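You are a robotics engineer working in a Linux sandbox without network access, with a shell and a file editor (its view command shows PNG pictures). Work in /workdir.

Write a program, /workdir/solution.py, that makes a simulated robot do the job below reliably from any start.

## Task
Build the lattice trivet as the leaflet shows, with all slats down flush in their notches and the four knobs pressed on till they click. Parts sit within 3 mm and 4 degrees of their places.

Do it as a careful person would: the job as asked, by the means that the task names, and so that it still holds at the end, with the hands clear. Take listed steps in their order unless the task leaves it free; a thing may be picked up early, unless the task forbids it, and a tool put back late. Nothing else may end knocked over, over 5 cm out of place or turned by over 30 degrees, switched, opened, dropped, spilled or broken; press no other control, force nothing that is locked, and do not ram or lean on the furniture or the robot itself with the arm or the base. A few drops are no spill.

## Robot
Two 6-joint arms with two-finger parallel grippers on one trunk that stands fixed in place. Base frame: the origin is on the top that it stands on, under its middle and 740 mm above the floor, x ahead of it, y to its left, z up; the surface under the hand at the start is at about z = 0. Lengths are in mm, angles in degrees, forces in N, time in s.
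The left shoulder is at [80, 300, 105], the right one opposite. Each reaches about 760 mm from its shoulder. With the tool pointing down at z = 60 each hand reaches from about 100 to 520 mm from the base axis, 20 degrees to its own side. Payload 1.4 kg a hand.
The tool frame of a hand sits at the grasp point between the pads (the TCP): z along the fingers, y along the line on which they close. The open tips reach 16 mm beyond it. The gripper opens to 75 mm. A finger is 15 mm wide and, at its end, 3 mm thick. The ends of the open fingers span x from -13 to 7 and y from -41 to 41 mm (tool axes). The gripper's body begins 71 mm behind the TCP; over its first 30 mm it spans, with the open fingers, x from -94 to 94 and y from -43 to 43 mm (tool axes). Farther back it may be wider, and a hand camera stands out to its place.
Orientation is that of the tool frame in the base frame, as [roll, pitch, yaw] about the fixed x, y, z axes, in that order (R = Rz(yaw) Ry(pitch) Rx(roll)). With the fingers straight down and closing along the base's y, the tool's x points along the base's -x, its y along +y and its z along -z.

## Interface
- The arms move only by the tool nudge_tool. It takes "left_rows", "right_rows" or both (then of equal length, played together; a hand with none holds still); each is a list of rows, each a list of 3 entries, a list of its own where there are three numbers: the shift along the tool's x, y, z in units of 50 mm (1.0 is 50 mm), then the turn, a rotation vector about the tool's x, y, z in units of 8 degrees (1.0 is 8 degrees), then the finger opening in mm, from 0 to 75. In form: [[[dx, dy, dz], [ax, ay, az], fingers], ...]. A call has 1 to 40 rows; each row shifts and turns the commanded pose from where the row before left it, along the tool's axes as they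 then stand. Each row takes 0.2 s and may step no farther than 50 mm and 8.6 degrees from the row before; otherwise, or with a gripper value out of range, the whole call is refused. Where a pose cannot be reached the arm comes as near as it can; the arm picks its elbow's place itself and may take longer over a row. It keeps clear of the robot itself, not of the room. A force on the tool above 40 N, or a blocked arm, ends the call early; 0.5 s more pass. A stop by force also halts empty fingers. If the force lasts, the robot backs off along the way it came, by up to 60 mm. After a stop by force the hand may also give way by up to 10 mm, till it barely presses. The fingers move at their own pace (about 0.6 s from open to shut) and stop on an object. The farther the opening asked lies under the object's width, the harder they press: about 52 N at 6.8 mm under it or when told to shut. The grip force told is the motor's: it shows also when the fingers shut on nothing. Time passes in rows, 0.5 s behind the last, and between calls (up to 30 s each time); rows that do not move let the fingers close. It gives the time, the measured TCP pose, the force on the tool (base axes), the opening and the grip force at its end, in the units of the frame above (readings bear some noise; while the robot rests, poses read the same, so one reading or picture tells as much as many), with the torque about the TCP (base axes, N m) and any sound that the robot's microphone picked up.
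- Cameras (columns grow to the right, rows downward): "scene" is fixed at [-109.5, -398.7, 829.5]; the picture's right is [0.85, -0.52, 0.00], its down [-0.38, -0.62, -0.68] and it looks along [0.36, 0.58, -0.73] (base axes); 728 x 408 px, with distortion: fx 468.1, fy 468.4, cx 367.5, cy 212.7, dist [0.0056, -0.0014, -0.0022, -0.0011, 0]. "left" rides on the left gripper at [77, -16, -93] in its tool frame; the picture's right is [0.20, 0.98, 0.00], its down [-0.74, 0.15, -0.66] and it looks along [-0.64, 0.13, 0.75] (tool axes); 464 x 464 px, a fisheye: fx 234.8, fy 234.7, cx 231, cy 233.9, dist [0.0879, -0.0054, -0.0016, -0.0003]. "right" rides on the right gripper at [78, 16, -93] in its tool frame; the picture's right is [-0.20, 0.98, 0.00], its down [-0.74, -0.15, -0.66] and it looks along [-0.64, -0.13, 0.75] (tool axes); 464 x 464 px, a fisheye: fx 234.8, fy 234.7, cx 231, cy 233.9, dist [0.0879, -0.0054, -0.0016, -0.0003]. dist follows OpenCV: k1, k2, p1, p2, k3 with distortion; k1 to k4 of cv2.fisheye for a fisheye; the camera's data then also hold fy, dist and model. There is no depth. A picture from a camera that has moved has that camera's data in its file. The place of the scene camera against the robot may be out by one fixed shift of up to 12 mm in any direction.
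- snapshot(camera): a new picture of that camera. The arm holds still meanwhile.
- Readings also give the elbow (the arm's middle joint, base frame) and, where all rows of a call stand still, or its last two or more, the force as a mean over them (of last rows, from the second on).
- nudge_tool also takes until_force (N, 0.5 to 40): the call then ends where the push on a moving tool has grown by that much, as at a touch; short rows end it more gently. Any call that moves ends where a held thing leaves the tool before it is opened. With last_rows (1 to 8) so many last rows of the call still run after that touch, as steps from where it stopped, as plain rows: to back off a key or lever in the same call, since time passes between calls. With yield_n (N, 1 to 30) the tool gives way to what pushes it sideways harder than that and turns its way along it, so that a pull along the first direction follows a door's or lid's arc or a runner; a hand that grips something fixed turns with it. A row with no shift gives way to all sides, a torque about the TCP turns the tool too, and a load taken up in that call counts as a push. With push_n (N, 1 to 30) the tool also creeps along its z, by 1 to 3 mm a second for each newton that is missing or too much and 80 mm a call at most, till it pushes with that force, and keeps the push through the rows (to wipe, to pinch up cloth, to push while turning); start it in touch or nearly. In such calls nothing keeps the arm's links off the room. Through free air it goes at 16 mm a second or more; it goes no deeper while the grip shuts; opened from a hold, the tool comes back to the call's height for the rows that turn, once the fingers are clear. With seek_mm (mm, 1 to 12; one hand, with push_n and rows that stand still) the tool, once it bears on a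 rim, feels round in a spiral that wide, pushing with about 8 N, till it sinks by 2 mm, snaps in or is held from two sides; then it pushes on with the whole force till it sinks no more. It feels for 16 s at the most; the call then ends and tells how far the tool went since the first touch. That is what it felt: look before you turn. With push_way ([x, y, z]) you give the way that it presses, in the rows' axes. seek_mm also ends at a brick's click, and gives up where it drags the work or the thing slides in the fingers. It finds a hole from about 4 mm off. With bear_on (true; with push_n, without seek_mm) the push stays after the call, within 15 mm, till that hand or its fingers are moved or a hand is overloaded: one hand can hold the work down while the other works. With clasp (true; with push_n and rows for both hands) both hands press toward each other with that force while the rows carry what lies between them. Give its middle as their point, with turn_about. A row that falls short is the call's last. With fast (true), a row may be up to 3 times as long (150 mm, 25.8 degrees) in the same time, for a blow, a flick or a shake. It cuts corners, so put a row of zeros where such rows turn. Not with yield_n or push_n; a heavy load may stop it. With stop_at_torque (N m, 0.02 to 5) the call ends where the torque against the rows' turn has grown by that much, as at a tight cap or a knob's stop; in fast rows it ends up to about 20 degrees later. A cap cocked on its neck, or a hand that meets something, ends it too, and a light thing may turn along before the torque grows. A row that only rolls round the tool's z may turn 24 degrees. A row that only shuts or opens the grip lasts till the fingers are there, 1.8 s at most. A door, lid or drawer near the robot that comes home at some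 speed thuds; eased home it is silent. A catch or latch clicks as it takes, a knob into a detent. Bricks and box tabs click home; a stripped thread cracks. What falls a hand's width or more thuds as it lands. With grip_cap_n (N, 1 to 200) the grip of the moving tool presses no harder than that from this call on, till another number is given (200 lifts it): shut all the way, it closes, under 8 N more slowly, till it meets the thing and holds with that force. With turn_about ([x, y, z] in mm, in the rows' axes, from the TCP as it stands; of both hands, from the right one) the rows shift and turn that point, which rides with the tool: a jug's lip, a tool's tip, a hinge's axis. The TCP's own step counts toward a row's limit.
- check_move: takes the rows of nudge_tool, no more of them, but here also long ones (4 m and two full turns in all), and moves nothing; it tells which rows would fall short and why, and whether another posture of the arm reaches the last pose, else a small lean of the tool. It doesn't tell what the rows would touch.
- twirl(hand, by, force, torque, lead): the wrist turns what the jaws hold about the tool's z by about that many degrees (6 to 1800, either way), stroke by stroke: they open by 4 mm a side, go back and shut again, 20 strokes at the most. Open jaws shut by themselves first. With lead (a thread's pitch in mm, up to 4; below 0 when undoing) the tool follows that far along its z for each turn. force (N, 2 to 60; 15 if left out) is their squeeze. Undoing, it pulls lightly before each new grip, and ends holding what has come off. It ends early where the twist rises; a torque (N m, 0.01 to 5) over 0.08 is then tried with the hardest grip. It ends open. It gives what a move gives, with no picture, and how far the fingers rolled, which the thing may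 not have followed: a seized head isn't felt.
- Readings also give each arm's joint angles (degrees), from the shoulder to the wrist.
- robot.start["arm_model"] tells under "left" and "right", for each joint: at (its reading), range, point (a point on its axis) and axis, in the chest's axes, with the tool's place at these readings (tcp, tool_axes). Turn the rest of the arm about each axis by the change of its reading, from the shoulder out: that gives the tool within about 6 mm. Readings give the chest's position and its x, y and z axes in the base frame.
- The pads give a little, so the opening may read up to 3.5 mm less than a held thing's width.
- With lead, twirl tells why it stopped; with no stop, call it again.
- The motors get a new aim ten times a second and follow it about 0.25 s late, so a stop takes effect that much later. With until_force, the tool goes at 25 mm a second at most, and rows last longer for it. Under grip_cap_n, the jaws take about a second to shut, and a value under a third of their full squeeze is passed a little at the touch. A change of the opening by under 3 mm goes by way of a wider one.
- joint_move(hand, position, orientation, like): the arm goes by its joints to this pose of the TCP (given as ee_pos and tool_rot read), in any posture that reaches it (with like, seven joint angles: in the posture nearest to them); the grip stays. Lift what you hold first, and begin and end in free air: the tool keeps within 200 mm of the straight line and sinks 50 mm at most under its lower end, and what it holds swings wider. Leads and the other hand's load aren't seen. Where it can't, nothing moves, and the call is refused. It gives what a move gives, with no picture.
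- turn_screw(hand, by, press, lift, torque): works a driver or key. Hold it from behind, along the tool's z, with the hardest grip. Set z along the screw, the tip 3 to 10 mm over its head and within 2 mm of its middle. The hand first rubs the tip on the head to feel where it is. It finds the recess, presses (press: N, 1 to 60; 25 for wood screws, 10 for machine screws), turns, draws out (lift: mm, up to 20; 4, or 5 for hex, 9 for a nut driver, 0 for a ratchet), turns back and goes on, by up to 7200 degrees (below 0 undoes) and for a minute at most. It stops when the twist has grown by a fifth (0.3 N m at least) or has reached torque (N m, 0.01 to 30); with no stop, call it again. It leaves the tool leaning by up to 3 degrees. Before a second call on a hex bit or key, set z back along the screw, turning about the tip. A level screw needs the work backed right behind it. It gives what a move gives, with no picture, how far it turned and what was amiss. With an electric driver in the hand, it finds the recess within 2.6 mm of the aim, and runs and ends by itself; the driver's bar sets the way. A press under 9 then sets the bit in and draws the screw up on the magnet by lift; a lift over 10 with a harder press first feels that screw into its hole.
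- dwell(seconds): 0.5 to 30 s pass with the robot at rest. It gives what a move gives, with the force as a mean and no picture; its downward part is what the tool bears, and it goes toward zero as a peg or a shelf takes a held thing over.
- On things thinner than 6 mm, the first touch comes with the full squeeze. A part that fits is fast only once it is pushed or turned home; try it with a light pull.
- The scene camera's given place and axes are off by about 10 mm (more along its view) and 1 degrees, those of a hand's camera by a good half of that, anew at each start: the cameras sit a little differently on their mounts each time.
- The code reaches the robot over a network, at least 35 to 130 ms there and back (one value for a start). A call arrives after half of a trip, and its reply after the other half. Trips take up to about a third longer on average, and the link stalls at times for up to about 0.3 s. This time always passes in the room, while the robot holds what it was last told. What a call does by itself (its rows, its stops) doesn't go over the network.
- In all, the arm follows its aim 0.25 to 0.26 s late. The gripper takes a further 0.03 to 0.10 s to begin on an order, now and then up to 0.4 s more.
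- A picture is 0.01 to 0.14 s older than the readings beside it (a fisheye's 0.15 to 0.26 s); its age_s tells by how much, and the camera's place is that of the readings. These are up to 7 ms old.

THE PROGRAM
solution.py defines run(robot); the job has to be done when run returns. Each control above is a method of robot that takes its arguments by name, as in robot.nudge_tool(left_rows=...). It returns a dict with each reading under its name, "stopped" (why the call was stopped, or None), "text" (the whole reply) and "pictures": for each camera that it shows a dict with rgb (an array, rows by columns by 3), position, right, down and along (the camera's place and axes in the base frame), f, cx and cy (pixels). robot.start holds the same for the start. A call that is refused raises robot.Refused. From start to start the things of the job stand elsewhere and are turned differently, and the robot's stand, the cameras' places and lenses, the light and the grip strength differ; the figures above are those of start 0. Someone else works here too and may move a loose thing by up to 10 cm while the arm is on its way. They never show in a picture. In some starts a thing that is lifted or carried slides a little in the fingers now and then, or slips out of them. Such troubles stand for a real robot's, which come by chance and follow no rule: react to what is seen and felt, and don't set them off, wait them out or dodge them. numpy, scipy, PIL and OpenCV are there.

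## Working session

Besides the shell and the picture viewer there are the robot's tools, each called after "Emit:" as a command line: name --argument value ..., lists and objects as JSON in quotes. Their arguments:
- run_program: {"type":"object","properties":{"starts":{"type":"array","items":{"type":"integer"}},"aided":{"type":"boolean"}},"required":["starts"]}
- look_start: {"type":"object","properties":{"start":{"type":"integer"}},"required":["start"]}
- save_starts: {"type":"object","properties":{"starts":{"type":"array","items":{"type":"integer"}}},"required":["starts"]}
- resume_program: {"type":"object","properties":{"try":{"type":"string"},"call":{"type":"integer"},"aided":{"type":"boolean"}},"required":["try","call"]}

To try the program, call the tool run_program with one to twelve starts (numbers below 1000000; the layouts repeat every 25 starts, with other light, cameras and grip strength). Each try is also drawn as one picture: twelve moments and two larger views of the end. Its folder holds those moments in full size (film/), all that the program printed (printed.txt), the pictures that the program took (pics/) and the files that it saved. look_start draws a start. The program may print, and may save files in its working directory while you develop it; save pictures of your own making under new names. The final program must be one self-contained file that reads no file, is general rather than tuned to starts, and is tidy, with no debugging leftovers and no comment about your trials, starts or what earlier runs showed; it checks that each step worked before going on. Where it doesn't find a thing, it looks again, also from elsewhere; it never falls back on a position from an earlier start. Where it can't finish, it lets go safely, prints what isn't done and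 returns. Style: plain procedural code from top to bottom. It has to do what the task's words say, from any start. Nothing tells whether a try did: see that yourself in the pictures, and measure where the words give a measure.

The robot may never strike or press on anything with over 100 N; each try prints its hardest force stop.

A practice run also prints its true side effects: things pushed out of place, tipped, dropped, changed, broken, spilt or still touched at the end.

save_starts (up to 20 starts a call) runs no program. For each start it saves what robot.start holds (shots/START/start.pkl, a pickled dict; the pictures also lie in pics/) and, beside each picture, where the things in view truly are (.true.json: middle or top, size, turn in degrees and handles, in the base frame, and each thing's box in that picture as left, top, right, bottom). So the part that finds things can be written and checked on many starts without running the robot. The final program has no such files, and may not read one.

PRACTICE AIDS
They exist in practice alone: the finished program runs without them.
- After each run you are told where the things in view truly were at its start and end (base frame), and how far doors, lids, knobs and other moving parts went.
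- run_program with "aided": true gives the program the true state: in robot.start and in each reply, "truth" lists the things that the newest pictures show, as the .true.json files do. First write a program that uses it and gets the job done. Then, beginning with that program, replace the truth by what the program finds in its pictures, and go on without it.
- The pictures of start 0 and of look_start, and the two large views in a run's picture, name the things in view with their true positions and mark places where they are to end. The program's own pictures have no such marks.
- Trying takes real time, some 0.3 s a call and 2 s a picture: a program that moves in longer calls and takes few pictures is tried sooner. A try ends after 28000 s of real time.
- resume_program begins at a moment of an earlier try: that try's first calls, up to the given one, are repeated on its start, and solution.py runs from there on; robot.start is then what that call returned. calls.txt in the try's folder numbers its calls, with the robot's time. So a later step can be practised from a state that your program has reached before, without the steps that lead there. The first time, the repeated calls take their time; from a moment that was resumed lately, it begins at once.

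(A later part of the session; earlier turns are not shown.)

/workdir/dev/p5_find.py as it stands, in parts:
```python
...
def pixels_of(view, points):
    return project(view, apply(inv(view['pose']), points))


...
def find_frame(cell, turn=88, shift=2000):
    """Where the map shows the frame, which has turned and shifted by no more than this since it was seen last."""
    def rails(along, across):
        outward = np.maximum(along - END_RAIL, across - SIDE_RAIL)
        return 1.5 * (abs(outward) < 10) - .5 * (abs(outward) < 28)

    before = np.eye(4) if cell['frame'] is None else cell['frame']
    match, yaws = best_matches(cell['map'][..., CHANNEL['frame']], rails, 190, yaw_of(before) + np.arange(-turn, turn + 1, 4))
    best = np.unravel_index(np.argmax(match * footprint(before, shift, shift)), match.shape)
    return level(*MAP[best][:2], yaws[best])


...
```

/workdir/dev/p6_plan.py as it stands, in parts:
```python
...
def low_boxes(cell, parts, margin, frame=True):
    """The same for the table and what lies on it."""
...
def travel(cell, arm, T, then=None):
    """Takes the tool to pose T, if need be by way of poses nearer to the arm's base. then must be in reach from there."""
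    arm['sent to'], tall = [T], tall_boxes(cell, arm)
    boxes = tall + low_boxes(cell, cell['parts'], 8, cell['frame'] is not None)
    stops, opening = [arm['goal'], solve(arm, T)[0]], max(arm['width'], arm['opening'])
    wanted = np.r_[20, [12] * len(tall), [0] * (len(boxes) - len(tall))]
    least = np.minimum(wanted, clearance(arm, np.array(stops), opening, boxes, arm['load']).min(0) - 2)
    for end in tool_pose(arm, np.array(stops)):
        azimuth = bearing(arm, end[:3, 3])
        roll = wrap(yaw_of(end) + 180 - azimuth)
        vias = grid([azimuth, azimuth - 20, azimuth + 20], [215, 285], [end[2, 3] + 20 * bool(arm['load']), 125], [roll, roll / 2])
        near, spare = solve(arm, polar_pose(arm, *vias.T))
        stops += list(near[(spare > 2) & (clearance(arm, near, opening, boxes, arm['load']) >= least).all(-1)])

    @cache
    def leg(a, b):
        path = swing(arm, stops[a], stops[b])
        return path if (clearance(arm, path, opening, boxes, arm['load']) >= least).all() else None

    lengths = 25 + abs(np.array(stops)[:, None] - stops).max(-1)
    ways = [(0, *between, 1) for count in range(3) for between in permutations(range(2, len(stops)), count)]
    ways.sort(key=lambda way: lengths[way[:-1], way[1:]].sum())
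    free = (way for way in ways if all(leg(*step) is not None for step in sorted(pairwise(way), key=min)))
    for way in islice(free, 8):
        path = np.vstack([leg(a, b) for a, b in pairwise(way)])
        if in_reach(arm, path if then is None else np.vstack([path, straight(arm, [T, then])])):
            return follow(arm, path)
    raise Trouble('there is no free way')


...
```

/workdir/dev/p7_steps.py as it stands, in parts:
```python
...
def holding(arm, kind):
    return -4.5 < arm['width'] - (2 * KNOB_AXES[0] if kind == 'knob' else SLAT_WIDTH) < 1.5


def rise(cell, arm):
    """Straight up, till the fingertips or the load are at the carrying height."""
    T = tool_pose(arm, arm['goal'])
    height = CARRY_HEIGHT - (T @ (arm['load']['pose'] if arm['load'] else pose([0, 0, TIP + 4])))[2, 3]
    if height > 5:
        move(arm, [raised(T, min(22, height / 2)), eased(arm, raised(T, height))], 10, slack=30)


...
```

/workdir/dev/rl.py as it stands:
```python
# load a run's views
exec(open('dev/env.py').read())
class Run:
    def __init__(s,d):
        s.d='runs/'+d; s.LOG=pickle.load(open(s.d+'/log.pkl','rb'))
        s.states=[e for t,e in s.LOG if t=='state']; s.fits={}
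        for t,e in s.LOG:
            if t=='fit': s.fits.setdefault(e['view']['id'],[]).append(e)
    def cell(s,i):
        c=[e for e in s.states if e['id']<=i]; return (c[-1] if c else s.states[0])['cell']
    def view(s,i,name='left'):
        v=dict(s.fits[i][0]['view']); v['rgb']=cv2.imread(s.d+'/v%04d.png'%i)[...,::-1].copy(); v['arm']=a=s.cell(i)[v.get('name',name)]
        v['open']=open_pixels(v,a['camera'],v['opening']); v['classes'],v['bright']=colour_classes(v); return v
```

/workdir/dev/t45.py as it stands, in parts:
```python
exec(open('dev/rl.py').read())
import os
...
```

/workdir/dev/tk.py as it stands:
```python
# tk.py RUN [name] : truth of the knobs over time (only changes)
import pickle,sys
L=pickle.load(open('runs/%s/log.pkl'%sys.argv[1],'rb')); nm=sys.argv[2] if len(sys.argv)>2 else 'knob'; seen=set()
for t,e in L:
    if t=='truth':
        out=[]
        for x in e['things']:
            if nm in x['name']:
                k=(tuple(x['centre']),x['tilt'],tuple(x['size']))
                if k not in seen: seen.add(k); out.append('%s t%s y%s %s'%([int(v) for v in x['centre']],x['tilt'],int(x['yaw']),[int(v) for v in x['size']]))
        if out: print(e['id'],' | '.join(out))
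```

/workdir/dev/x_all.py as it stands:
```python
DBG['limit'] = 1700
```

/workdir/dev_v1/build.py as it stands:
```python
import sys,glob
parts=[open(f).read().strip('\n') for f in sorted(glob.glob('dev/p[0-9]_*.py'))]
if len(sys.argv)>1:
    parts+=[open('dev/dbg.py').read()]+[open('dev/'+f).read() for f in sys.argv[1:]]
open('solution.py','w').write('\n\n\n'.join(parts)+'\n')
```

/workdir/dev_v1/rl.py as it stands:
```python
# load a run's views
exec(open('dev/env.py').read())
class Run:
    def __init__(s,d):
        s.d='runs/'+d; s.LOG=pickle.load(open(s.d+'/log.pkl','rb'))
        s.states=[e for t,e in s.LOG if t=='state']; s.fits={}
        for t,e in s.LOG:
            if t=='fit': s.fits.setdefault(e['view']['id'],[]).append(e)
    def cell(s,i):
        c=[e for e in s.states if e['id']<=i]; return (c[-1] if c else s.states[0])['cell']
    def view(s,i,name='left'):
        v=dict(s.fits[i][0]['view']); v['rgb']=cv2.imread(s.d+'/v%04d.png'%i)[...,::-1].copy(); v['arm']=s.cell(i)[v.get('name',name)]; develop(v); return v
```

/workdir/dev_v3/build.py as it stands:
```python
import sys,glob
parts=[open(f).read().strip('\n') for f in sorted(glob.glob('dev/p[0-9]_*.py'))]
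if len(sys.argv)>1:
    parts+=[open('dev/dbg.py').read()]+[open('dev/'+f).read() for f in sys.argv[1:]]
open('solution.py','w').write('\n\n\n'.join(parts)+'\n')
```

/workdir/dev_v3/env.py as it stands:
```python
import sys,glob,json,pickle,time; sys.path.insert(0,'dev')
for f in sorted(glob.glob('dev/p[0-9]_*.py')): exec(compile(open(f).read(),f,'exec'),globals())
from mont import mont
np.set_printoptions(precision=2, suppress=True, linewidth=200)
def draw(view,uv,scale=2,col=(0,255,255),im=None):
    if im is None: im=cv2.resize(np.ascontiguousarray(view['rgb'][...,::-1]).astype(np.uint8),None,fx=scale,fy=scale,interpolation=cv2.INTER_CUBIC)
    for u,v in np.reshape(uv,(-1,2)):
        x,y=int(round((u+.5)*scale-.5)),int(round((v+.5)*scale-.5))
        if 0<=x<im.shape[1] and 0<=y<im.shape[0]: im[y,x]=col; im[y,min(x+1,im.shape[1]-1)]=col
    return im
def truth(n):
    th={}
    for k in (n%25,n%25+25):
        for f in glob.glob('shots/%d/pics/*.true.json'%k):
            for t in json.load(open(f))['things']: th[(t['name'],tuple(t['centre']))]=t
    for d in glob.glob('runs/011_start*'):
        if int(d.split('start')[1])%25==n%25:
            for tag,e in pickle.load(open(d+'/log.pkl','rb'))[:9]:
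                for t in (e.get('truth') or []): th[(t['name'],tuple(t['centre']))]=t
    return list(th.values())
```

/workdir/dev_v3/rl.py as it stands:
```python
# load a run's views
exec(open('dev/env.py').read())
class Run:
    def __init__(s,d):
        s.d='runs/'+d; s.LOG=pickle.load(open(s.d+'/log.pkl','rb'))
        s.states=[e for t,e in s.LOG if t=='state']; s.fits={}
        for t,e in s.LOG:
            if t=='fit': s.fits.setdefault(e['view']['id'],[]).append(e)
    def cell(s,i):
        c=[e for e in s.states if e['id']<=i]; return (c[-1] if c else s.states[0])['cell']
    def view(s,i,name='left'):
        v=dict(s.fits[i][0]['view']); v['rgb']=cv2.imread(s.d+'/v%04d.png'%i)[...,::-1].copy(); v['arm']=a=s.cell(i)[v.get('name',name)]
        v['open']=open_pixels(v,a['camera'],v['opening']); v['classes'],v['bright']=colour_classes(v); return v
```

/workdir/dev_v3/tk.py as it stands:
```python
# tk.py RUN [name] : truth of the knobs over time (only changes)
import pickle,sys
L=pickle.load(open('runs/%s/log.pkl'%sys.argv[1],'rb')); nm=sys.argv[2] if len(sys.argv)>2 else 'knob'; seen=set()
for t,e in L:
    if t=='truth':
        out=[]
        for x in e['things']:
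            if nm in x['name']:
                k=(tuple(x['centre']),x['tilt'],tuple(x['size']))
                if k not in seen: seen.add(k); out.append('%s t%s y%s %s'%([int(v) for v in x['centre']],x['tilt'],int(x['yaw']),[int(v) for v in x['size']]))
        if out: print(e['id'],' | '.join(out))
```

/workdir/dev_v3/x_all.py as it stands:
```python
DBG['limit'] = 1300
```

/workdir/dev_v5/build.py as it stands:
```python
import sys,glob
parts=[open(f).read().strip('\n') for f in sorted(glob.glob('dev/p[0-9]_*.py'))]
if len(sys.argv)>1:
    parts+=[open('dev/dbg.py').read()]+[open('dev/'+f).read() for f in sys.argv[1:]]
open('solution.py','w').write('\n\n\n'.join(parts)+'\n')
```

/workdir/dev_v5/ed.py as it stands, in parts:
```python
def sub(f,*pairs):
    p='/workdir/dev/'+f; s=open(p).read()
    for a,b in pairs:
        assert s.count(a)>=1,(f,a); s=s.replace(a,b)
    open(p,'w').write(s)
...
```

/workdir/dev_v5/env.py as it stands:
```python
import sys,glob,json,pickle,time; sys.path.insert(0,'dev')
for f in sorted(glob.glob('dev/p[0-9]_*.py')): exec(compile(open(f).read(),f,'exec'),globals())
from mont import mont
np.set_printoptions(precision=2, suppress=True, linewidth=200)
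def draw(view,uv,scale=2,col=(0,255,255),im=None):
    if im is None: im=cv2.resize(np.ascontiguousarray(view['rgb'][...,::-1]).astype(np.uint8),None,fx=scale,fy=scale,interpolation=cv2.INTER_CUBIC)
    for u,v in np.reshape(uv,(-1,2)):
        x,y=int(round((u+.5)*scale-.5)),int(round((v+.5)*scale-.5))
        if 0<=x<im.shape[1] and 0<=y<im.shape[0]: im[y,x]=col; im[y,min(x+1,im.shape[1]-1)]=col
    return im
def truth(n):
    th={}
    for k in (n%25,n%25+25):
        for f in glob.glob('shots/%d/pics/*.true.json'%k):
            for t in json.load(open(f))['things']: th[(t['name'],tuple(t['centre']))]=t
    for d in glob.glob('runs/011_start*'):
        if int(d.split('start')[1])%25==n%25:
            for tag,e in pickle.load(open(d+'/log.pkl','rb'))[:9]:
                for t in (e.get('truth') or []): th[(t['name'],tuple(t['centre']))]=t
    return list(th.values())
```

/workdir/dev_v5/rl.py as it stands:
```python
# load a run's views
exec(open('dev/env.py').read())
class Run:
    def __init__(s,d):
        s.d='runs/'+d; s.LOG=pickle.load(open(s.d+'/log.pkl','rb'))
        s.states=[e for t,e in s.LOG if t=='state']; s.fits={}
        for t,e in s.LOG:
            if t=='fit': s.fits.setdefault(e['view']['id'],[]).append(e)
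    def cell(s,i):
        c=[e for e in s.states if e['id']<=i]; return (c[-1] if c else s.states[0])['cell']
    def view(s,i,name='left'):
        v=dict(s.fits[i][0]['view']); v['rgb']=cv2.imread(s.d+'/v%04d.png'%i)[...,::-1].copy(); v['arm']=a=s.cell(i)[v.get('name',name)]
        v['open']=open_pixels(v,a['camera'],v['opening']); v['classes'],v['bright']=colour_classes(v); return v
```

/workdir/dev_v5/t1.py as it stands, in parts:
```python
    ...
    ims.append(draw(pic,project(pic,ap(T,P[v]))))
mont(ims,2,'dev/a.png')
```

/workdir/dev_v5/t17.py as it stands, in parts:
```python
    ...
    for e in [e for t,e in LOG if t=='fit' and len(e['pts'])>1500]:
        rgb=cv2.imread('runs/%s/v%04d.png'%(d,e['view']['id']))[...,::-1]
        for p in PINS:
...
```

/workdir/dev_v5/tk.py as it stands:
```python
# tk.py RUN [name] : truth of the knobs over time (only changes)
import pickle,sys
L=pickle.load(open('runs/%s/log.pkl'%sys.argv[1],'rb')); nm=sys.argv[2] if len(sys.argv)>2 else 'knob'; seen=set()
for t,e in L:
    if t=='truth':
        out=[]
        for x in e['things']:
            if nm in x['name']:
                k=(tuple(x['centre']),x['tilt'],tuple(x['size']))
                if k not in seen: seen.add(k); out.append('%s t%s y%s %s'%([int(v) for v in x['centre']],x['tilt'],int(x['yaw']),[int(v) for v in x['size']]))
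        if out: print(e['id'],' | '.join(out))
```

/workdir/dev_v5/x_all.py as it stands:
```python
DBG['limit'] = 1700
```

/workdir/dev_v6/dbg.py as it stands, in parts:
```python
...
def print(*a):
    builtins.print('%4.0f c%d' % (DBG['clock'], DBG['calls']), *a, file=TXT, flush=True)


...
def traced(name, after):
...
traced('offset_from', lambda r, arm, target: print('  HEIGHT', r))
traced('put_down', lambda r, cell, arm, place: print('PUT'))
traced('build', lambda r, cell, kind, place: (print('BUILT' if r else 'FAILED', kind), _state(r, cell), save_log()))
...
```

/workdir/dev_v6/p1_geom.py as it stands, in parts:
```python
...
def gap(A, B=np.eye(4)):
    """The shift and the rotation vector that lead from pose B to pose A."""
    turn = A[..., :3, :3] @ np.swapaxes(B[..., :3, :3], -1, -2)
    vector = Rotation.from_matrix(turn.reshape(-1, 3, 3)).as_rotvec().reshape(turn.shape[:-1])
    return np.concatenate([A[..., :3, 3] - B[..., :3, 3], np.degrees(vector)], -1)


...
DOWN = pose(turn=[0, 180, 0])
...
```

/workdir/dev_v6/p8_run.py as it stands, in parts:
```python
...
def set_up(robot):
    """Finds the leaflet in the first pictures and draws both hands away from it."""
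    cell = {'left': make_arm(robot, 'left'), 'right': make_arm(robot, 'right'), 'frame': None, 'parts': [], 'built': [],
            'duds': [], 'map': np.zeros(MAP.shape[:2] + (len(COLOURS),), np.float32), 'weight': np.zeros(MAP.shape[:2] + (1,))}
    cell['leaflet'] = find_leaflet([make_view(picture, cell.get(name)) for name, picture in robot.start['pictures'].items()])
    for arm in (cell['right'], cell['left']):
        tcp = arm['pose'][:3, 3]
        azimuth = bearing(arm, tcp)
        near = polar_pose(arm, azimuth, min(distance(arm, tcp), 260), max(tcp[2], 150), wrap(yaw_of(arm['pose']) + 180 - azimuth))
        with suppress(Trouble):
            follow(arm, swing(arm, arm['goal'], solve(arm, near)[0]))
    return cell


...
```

```bash
cd /workdir; export OMP_NUM_THREADS=1 OPENBLAS_NUM_THREADS=1
python3 - <<'E'
import sys; sys.path.insert(0,'/workdir/dev')
from ed import *
sub('p5_find.py',("    before = np.eye(4) if cell['frame'] is None else cell['frame']\n","    before = cell['frame']\n"))
sub('p6_plan.py',("low_boxes(cell, cell['parts'], 8, cell['frame'] is not None)","low_boxes(cell, cell['parts'], 8)"))
sub('p8_run.py',("'frame': None, 'parts': [], 'built': [],\n            'duds': [],","'frame': np.eye(4), 'parts': [], 'built': [],\n            'duds': [],"))
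E
grep -l "left the tool" runs/0*/log.txt | while read f; do d=$(dirname $f); echo $d; grep -B3 "STOP.*left the tool" $f | grep -v "fit v" | cut -c1-130 | tail -6; done; python3 -c "
import pickle
s=pickle.load(open('shots/0/start.pkl','rb')); print(s['arm_model']['left']['range'])"
```

```text
runs/015_start21
 332 c161    move 7 z71 miss [-0.67  0.61 -1.58 -0.17  0.35  0.08] F [1.5, 2.6, 0.0] w 10.6
 332 c161 TAKEN long 10.6 [-1.42  0.   -0.9   0.   -0.29 -0.  ]
 334 c163    KEYS {'stopped in row 8 (left hand)': 'the held thing left the tool; the commanded pose is now the measured one'}
 334 c163    STOP stopped in row 8 (left hand): the held thing left the tool; the commanded pose is now the measured one
runs/016_start19
 345 c173    STOP stopped in row 10 (left hand): the held thing left the tool; the commanded pose is now the measured one
--
 629 c328 PLACED pale [-0.8  -0.31  7.    0.11 -0.03  0.  ]
 633 c330    move 5 z77 miss [-0.06  0.91 -0.48  0.   -0.08  0.06] F [-1.5, -0.9, -0.6] w 28.2
 636 c331    move 7 z41 miss [-0.18  0.67 -0.32  0.1  -0.08 -0.04] F [-0.1, 0.7, 0.0] w 28.2
 639 c333    STOP stopped in row 10 (left hand): the held thing left the tool; the commanded pose is now the measured one
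runs/018_start32
  78 c37    move 7 z23 miss [-1.64 -0.07 -0.74  0.06  0.3  -0.01] F [-1.7, -1.6, 0.0] w 28.5
  80 c38    KEYS {'right_mean force': '[-0.07, 0.31, -0.48]', 'left_mean force': '[-1.55, -2.13, -0.16]'}
  83 c39    KEYS {'stopped in row 12 (left hand)': 'the held thing left the tool; the commanded pose is now the measured one'}
  83 c39    STOP stopped in row 12 (left hand): the held thing left the tool; the commanded pose is now the measured one
runs/020_start36
  79 c39    STOP stopped in row 12 (left hand): the held thing left the tool; the commanded pose is now the measured one
--
 432 c228    move 8 z96 miss [-0.97  0.59 -0.34  0.06 -0.17  0.03] F [-0.3, 0.3, -1.0] w 0.0
 432 c228 TAKEN red 0.0 [-0.95 -0.    0.57  0.    0.21  0.  ]
 433 c230    KEYS {'stopped in row 1 (left hand)': 'the held thing left the tool; the commanded pose is now the measured one'}
 433 c230    STOP stopped in row 1 (left hand): the held thing left the tool; the commanded pose is now the measured one
[[-148.0, 173.0], [-88.0, 118.0], [0.0, 0.0], [2.0, 175.0], [-88.0, 88.0], [2.0, 178.0], [-118.0, 118.0]]
```

```bash
cd /workdir; python3 dev/tk.py 015_start21 long | awk '$1>150 && $1<200' | head -5; echo; python3 dev/tk.py 018_start32 long | head -4; echo; python3 dev/tk.py 020_start36 long | head -4;  python3 dev/tk.py 020_start36 short | awk '$1>220 && $1<260' | head -4; echo; python3 dev/tk.py 016_start19 short | awk '$1>165 && $1<200' | head -5;  python3 dev/tk.py 016_start19 long | awk '$1>165 && $1<200' | head; python3 - <<'E'
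import pickle
L=pickle.load(open('/workdir/runs/020_start36/log.pkl','rb'))
for t,e in L:
    if t=='truth':
        for x in e['things']:
            if 'knob' in x['name'] or 'long' in x['name']: print(x)
        break
E
```

```text
156 [290, 515, 10] t0 y-135 [250, 12, 20]
166 [286, 502, 10] t0 y-134 [250, 12, 20]
178 [241, 51, 57] t2 y88 [250, 12, 20] | [286, 104, 18] t0 y73 [250, 12, 20] | [251, 114, 18] t0 y73 [250, 12, 20] | [216, 124, 18] t0 y73 [250, 12, 20]
181 [147, 44, 58] t1 y87 [250, 12, 20]
184 [327, 363, 59] t0 y-165 [250, 12, 20]

7 [72, 507, 10] t0 y-84 [250, 12, 20] | [196, 507, 10] t0 y-108 [250, 12, 20] | [278, 522, 10] t0 y-90 [250, 12, 20] | [324, 517, 10] t0 y-88 [250, 12, 20]
42 [193, 504, 10] t0 y-109 [250, 12, 20]
54 [187, 216, 74] t2 y100 [250, 12, 20]
56 [187, 219, 42] t1 y100 [250, 12, 20]

7 [94, 516, 10] t0 y-103 [250, 12, 20] | [183, 506, 10] t0 y-105 [250, 12, 20] | [265, 525, 10] t0 y-95 [250, 12, 20] | [317, 509, 10] t0 y-92 [250, 12, 20]
42 [186, 501, 10] t0 y-104 [250, 12, 20]
54 [302, 232, 77] t0 y93 [250, 12, 20]
56 [303, 233, 41] t0 y93 [250, 12, 20]
233 [249, 64, 10] t0 y0 [200, 12, 20]
245 [251, 194, 79] t0 y3 [200, 12, 20]
247 [249, 191, 42] t0 y3 [200, 12, 20]
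249 [251, 192, 43] t0 y4 [200, 12, 20]

176 [322, 35, 10] t180 y-4 [200, 12, 20]
{'name': 'long slat', 'centre': [94.0, 516.0, 10.0], 'size': [250.0, 12.0, 20.0], 'yaw': -103.0, 'tilt': 0, 'foot_top_z': [0.0, 20.0]}
{'name': 'long slat', 'centre': [183.0, 506.0, 10.0], 'size': [250.0, 12.0, 20.0], 'yaw': -105.0, 'tilt': 0, 'foot_top_z': [0.0, 20.0]}
{'name': 'long slat', 'centre': [265.0, 525.0, 10.0], 'size': [250.0, 12.0, 20.0], 'yaw': -95.0, 'tilt': 0, 'foot_top_z': [0.0, 20.0]}
{'name': 'long slat', 'centre': [317.0, 509.0, 10.0], 'size': [250.0, 12.0, 20.0], 'yaw': -92.0, 'tilt': 0, 'foot_top_z': [0.0, 20.0]}
{'name': 'corner knob', 'centre': [423.0, 571.0, 11.0], 'size': [22.0, 21.0, 22.0], 'yaw': 60.0, 'tilt': 0, 'foot_top_z': [0.0, 22.0]}
{'name': 'corner knob', 'centre': [442.0, 497.0, 11.0], 'size': [22.0, 21.0, 22.0], 'yaw': 95.0, 'tilt': 0, 'foot_top_z': [0.0, 22.0]}
{'name': 'corner knob', 'centre': [359.0, 450.0, 11.0], 'size': [22.0, 21.0, 22.0], 'yaw': 64.0, 'tilt': 0, 'foot_top_z': [0.0, 22.0]}
{'name': 'corner knob', 'centre': [368.0, 405.0, 11.0], 'size': [22.0, 21.0, 22.0], 'yaw': 88.0, 'tilt': 0, 'foot_top_z': [0.0, 22.0]}
```

```bash
cd /workdir; python3 - <<'E'
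import pickle,glob
for f in sorted(glob.glob('runs/0[12]*/log.pkl')):
    try: L=pickle.load(open(f,'rb'))
    except Exception as e: continue
    seen={}
    for t,e in L:
        if t=='truth' and 'things' in e:
            for x in e['things']:
                if x['tilt']>20 and x['centre'][2]<16 and ('knob' in x['name'] or 'slat' in x['name']):
                    seen.setdefault((x['name'][:6],tuple(int(v/6) for v in x['centre'])),[x,[]])[1].append(e['id'])
    for k,(x,ids) in list(seen.items())[:4]: print(f[5:-8],x['name'],x['centre'],x['size'],'yaw',x['yaw'],'tilt',x['tilt'],ids[:6],len(ids))
E
```

```text
015_start0 corner knob [137.0, 340.0, 11.0] [22.0, 21.0, 22.0] yaw -100.0 tilt 84 [312, 314, 316, 318, 320, 322] 43
015_start10 corner knob [132.0, 35.0, 10.0] [22.0, 21.0, 22.0] yaw -96.0 tilt 102 [348, 351, 353, 358, 361, 363] 39
015_start10 corner knob [315.0, 432.0, 10.0] [22.0, 21.0, 22.0] yaw 13.0 tilt 102 [358, 361, 363] 3
015_start13 corner knob [373.0, 229.0, 10.0] [22.0, 21.0, 22.0] yaw 20.0 tilt 123 [100, 103, 105, 111, 118, 120] 118
015_start20 corner knob [204.0, 176.0, 10.0] [22.0, 21.0, 22.0] yaw 163.0 tilt 102 [194, 197, 200, 202, 208, 211] 72
015_start20 corner knob [330.0, 28.0, 12.0] [22.0, 21.0, 22.0] yaw -174.0 tilt 67 [243, 245, 247, 249, 251, 253] 8
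015_start20 corner knob [328.0, 26.0, 10.0] [22.0, 21.0, 22.0] yaw 103.0 tilt 102 [260, 263, 266, 268, 275, 277] 50
015_start23 corner knob [368.0, 403.0, 10.0] [22.0, 21.0, 22.0] yaw 59.0 tilt 123 [351, 354, 356] 3
015_start23 corner knob [258.0, 18.0, 11.0] [22.0, 21.0, 22.0] yaw 120.0 tilt 84 [443, 445, 447] 3
015_start3 corner knob [399.0, 356.0, 10.0] [22.0, 21.0, 22.0] yaw 71.0 tilt 102 [111, 114, 117, 119] 4
015_start3 corner knob [368.0, 327.0, 10.0] [22.0, 21.0, 22.0] yaw 90.0 tilt 102 [136, 138] 2
015_start3 corner knob [188.0, 219.0, 12.0] [22.0, 21.0, 22.0] yaw 98.0 tilt 110 [181] 1
015_start3 corner knob [187.0, 220.0, 10.0] [22.0, 21.0, 22.0] yaw 93.0 tilt 102 [184, 187, 190, 192, 199, 201] 89
015_start5 corner knob [424.0, -50.0, 10.0] [22.0, 21.0, 22.0] yaw -164.0 tilt 102 [340, 343, 345, 352, 354, 356] 25
015_start5 corner knob [430.0, 58.0, 10.0] [22.0, 21.0, 22.0] yaw -72.0 tilt 111 [365, 368, 370, 377, 379, 381] 17
015_start7 corner knob [225.0, 242.0, 10.0] [22.0, 21.0, 22.0] yaw 176.0 tilt 123 [56, 59, 61, 68, 70, 72] 66
015_start7 corner knob [277.0, 137.0, 10.0] [22.0, 21.0, 22.0] yaw 0.0 tilt 102 [117, 120, 122, 129, 131, 133] 104
015_start7 corner knob [98.0, 61.0, 10.0] [22.0, 21.0, 22.0] yaw 143.0 tilt 102 [142, 144, 147, 150, 153, 156] 98
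015_start7 corner knob [227.0, 247.0, 11.0] [22.0, 21.0, 22.0] yaw 179.0 tilt 85 [302, 304] 2
015_start8 corner knob [75.0, 214.0, 10.0] [22.0, 21.0, 22.0] yaw 65.0 tilt 102 [413, 416, 418, 425, 427, 429] 15
015_start8 corner knob [136.0, 253.0, 10.0] [22.0, 21.0, 22.0] yaw 65.0 tilt 102 [440, 443, 445, 452, 454, 456] 7
016_start19 short slat [322.0, 35.0, 10.0] [200.0, 12.0, 20.0] yaw -4.0 tilt 180 [176, 181, 184, 187, 190, 193] 25
```

```bash
cd /workdir; export OMP_NUM_THREADS=1 OPENBLAS_NUM_THREADS=1; cat > /tmp/t51.py <<'E'
exec(open('dev/rl.py').read())
ims=[]
for f in sorted(glob.glob('runs/015_start*/log.pkl')):
    d=f[5:-8]; R=Run(d); got={}
    for t,e in R.LOG:
        if t=='truth' and e['id'] in R.fits:
            v=R.fits[e['id']][0]['view']
            for x in e['things']:
                if 'knob' in x['name'] and x['tilt']>20 and x['centre'][2]<16:
                    c=np.array(x['centre']); dist=norm(c-v['pose'][:3,3]); px=pixels_of(v,c[None])[0]
                    if dist<215 and 40<px[0]<424 and 40<px[1]<400:
                        got.setdefault(tuple((c/6).astype(int)),[]).append((dist,e['id'],px,x))
    for k,l in got.items():
        l.sort(key=lambda a:a[0])
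        for dist,i,px,x in (l[0],l[len(l)//2])[:1+(len(l)>2)]:
            im=cv2.imread('runs/%s/v%04d.png'%(d,i)); u,w=px.astype(int); im=cv2.resize(cv2.copyMakeBorder(im,50,50,50,50,0)[w+50-40:w+50+40,u+50-40:u+50+40],(240,240),interpolation=cv2.INTER_CUBIC)
            cv2.putText(im,'%s v%d t%d d%d'%(d[9:],i,x['tilt'],dist),(2,14),0,.5,(0,255,255),1); ims.append(im)
print(len(ims)); ims=ims[:24]
while len(ims)%6: ims.append(ims[0]*0)
cv2.imwrite('dev/a.png',np.vstack([np.hstack(ims[i:i+6]) for i in range(0,len(ims),6)]))
E
python3 /tmp/t51.py
```

```text
32
```

View /workdir/dev/a.png

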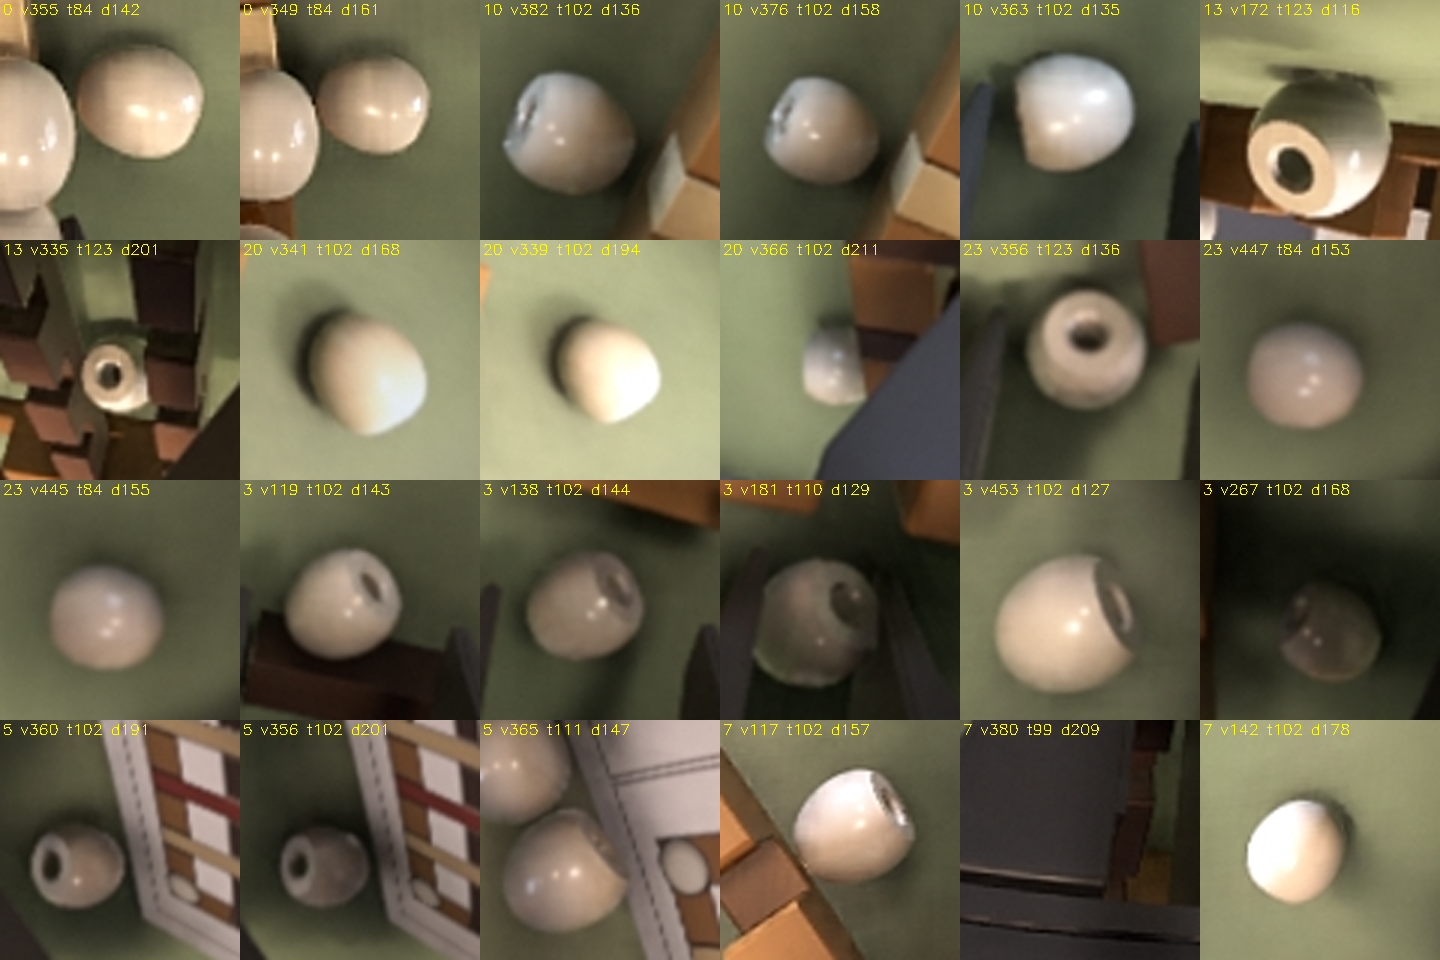

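```bash
cd /workdir; export OMP_NUM_THREADS=1 OPENBLAS_NUM_THREADS=1
python3 - <<'E'
import sys; sys.path.insert(0,'/workdir/dev')
from ed import *
sub('p7_steps.py',('''    rise(cell, arm)
    if kind != 'knob':
''','''    rise(cell, arm)
    if kind != 'knob' and holding(arm, kind):
'''))
sub('dbg.py',("traced('put_down',","traced('right_load', lambda r, arm: print('  HANGS', gap(inv(arm['load']['pose']), DOWN)))\ntraced('put_down',"))
E
(python3 dev/fake.py 2 1 sf > /tmp/f1.txt 2>&1 &) ; python3 dev/fake.py 10 2 msd > /tmp/f2.txt 2>&1; sleep 20; cat /tmp/f1.txt /tmp/f2.txt
```

```text
layout 2 sf done 13/13 clock 793 pics 135 cpu 197 |  229 c154 FAKE slide; 268 c181 FAKE frame moved [-15.18 -14.15]; 389 c263 red part: no red part is in sight and within reach; 430 c289 red part: no red part is in sight and within reach;
layout 10 msd done 13/13 clock 700 pics 121 cpu 181 |  238 c143 FAKE slide; 316 c200 FAKE moved pale; 572 c351 FAKE drop; 576 c352 knob part: the move was cut short: the held thing left the tool;
```

```bash
cd /workdir; grep -v "   move\|fit v\|colour" /tmp/fake/2_1sf/log.txt | awk '{c=substr($2,2)+0; if (c>=235 && c<=345) print}' | cut -c1-230 | head -50; python3 -c "
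import pickle,numpy as np
L=pickle.load(open('dev/lay.pkl','rb'))[2]
for p in L['parts']: print(p['kind'],p['pose'][:2,3].round(),round(np.degrees(np.arctan2(p['pose'][1,0],p['pose'][0,0]))),end='; ')
print(L['frame'][:2,3],L['leaflet'][:2,3])"
```

```text
 352 c235   TRUE load [-0.3  -0.1   0.77 -0.1  -0.71 -0.04]
 352 c235   MISS [-0.04 -0.36 24.82 -0.08 -0.11  0.08] frame (329,167,48) load [-37.1    0.08  27.09  -0.01   5.45  -0.01]
 355 c236   HEIGHT [-0.8  -0.34 11.59]
 357 c238   MISS [-0.28 -0.29  0.51 -0.14  0.05 -0.01] frame (329,167,48) load [-37.1    0.08  27.09  -0.01   5.45  -0.01]
 364 c243 PLACED red [ 0.93  0.02 -0.25 -0.05  0.1   0.02]
 364 c243   TRUE placed [ 1.05  0.16  0.28  0.1   0.08 -0.05]
 364 c243 BUILT red
 364 c243 PLAN red left (245,58,-45) x80/l4 cost 57 False cpu 0.2
 367 c246    parts r(245,58,138)1.05 k(608,302,0)1.25 k(668,305,0)1.16 k(678,355,0)1.15 k(530,232,0)1.03 cpu 0.3
 367 c246   TRUE measure [ 0.65  0.18  0.69  0.12  0.22 -0.03]
 367 c246 PLAN red right (243,58,137) x-79/l-12 cost 66 False cpu 0.2
 389 c263    parts r(248,60,138)0.91 k(610,300,0)1.07 k(670,302,0)1.06 k(675,352,0)1.05 k(530,232,0)1.03 cpu 0.4
 389 c263 KNOWN right [ 0.26  0.06 -0.21  0.39  2.46 -0.55 -0.03  0.09  0.03] cam [-8.3   4.58  5.32  0.55 -0.49 -0.32] frame (330,167,48) leaflet (520,102,-36) cpu 4.8
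 389 c263   TRUE errors [ 0.3  -0.19 -0.36  0.45  2.53 -0.7   0.07 -0.42  0.32] camera err [-0.01  0.18 -0.36 -0.02  0.    0.09] frame err [   0.75    1.41    0.     -0.     -0.   -179.86]
 389 c263 plan_fetch TROUBLE no red part is in sight and within reach
 389 c263 red part: no red part is in sight and within reach
 430 c289    parts r(242,58,138)1.13 k(530,232,0)1.22 k(672,305,0)1.15 k(612,302,0)1.15 k(685,355,0)1.10 cpu 0.3
 430 c289 KNOWN left [-0.08  0.57 -0.04 -0.77 -1.3   1.36 -0.37 -0.04  0.07] cam [-5.73  6.31  0.66  0.09 -0.19 -0.03] frame (330,166,48) leaflet (554,142,-36) cpu 11.4
 430 c289   TRUE errors [ 0.19  0.87  0.38 -0.65 -1.07  1.55 -0.01  0.36 -0.58] camera err [ 0.13 -0.3  -0.3  -0.1  -0.06 -0.07] frame err [   1.6    -0.3     0.     -0.     -0.   -179.82]
 430 c289 plan_fetch TROUBLE no red part is in sight and within reach
 430 c289 red part: no red part is in sight and within reach
 470 c316    parts r(245,55,138)0.99 k(528,232,0)1.17 k(672,305,0)1.13 k(612,302,0)1.10 k(682,355,0)1.01 cpu 0.4
 470 c316 KNOWN left [-0.08  0.59  0.14 -0.83 -1.13  1.43 -0.39 -0.12  0.08] cam [-5.73  6.31  0.66  0.09 -0.19 -0.03] frame (329,167,48) leaflet (490,64,-37) cpu 13.6
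 470 c316   TRUE errors [ 0.19  0.87  0.38 -0.65 -1.07  1.55 -0.01  0.36 -0.58] camera err [ 0.13 -0.3  -0.3  -0.1  -0.06 -0.07] frame err [   0.48    1.21    0.     -0.     -0.   -179.77]
 470 c316 PLAN red right (245,55,138) x-79/l-12 cost 66 False cpu 0.2
 481 c321    parts r(245,55,138)1.04 k(528,232,0)1.17 k(672,305,0)1.13 k(612,302,0)1.10 k(682,355,0)1.01 cpu 0.4
 481 c321   TRUE measure [-0.12  0.25  0.07 -0.02  0.13  0.12]
 481 c321 PLAN red right (244,57,137) x-79/l-20 cost 56 False cpu 0.2
 484 c323   TRUE measure [-0.25  0.03  0.21 -0.13  0.1   0.  ]
 487 c325 FAKE gripped at [81.41 -0.26 11.67]
 491 c327   TRUE load [ -1.27  -3.22   1.96 -16.    -0.13   0.17]
 491 c327   HANGS [-83.32   1.02  19.61  -0.1  -19.62  -0.28]
 491 c327 TAKEN red 11.3 [ 0.15 -2.25 -2.19  7.38 -0.4  -2.97]
 497 c330    parts k(528,232,0)1.15 k(672,305,0)1.13 k(612,302,0)1.10 k(682,355,0)1.01 cpu 0.3
 497 c330   TRUE load [ -1.75  -2.72   2.63 -16.01  -0.09  -0.05]
 504 c333    parts k(528,232,0)1.15 k(672,305,0)1.13 k(612,302,0)1.10 k(682,355,0)1.01 cpu 0.3
 504 c333   TRUE load [ -2.03  -2.55   2.81 -16.03  -0.06   0.04]
 508 c336    parts k(528,232,0)1.15 k(672,305,0)1.13 k(612,302,0)1.10 k(682,355,0)1.01 cpu 0.3
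 508 c336   TRUE load [ -2.43  -2.42   2.95 -16.03   0.09  -0.1 ]
 513 c339    parts k(528,232,0)1.14 k(672,305,0)1.13 k(612,302,0)1.10 k(682,355,0)1.01 cpu 0.3
 513 c339   TRUE load [ -2.61  -2.4    2.99 -16.04   0.13  -0.05]
 519 c342 FAKE released at height 0.0
 524 c343    parts r(260,-92,178)1.21 k(528,232,0)1.14 k(672,305,0)1.13 k(612,302,0)1.10 k(682,355,0)1.01 cpu 0.3
 524 c343 PUT
 524 c343 PLAN red left (260,-92,-3) x-35/l-5 cost 6 True cpu 0.2
long [398. 487.] -134; long [481. 457.] -121; long [521. 406.] -137; long [583. 384.] -137; knob [683. 353.] 28; knob [672. 302.] 52; knob [612. 300.] 62; knob [528. 231.] 35; red [243.  56.] -43; pale [212.  16.] -41; pale [177.   3.] -45; pale [140. -15.] -39; red [ 129. -105.] -60; [344. 180.] [524. 100.]
```

```bash
cd /workdir; python3 dev/build.py x_all.py; wc -l solution.py
```

```text
1814 solution.py
```

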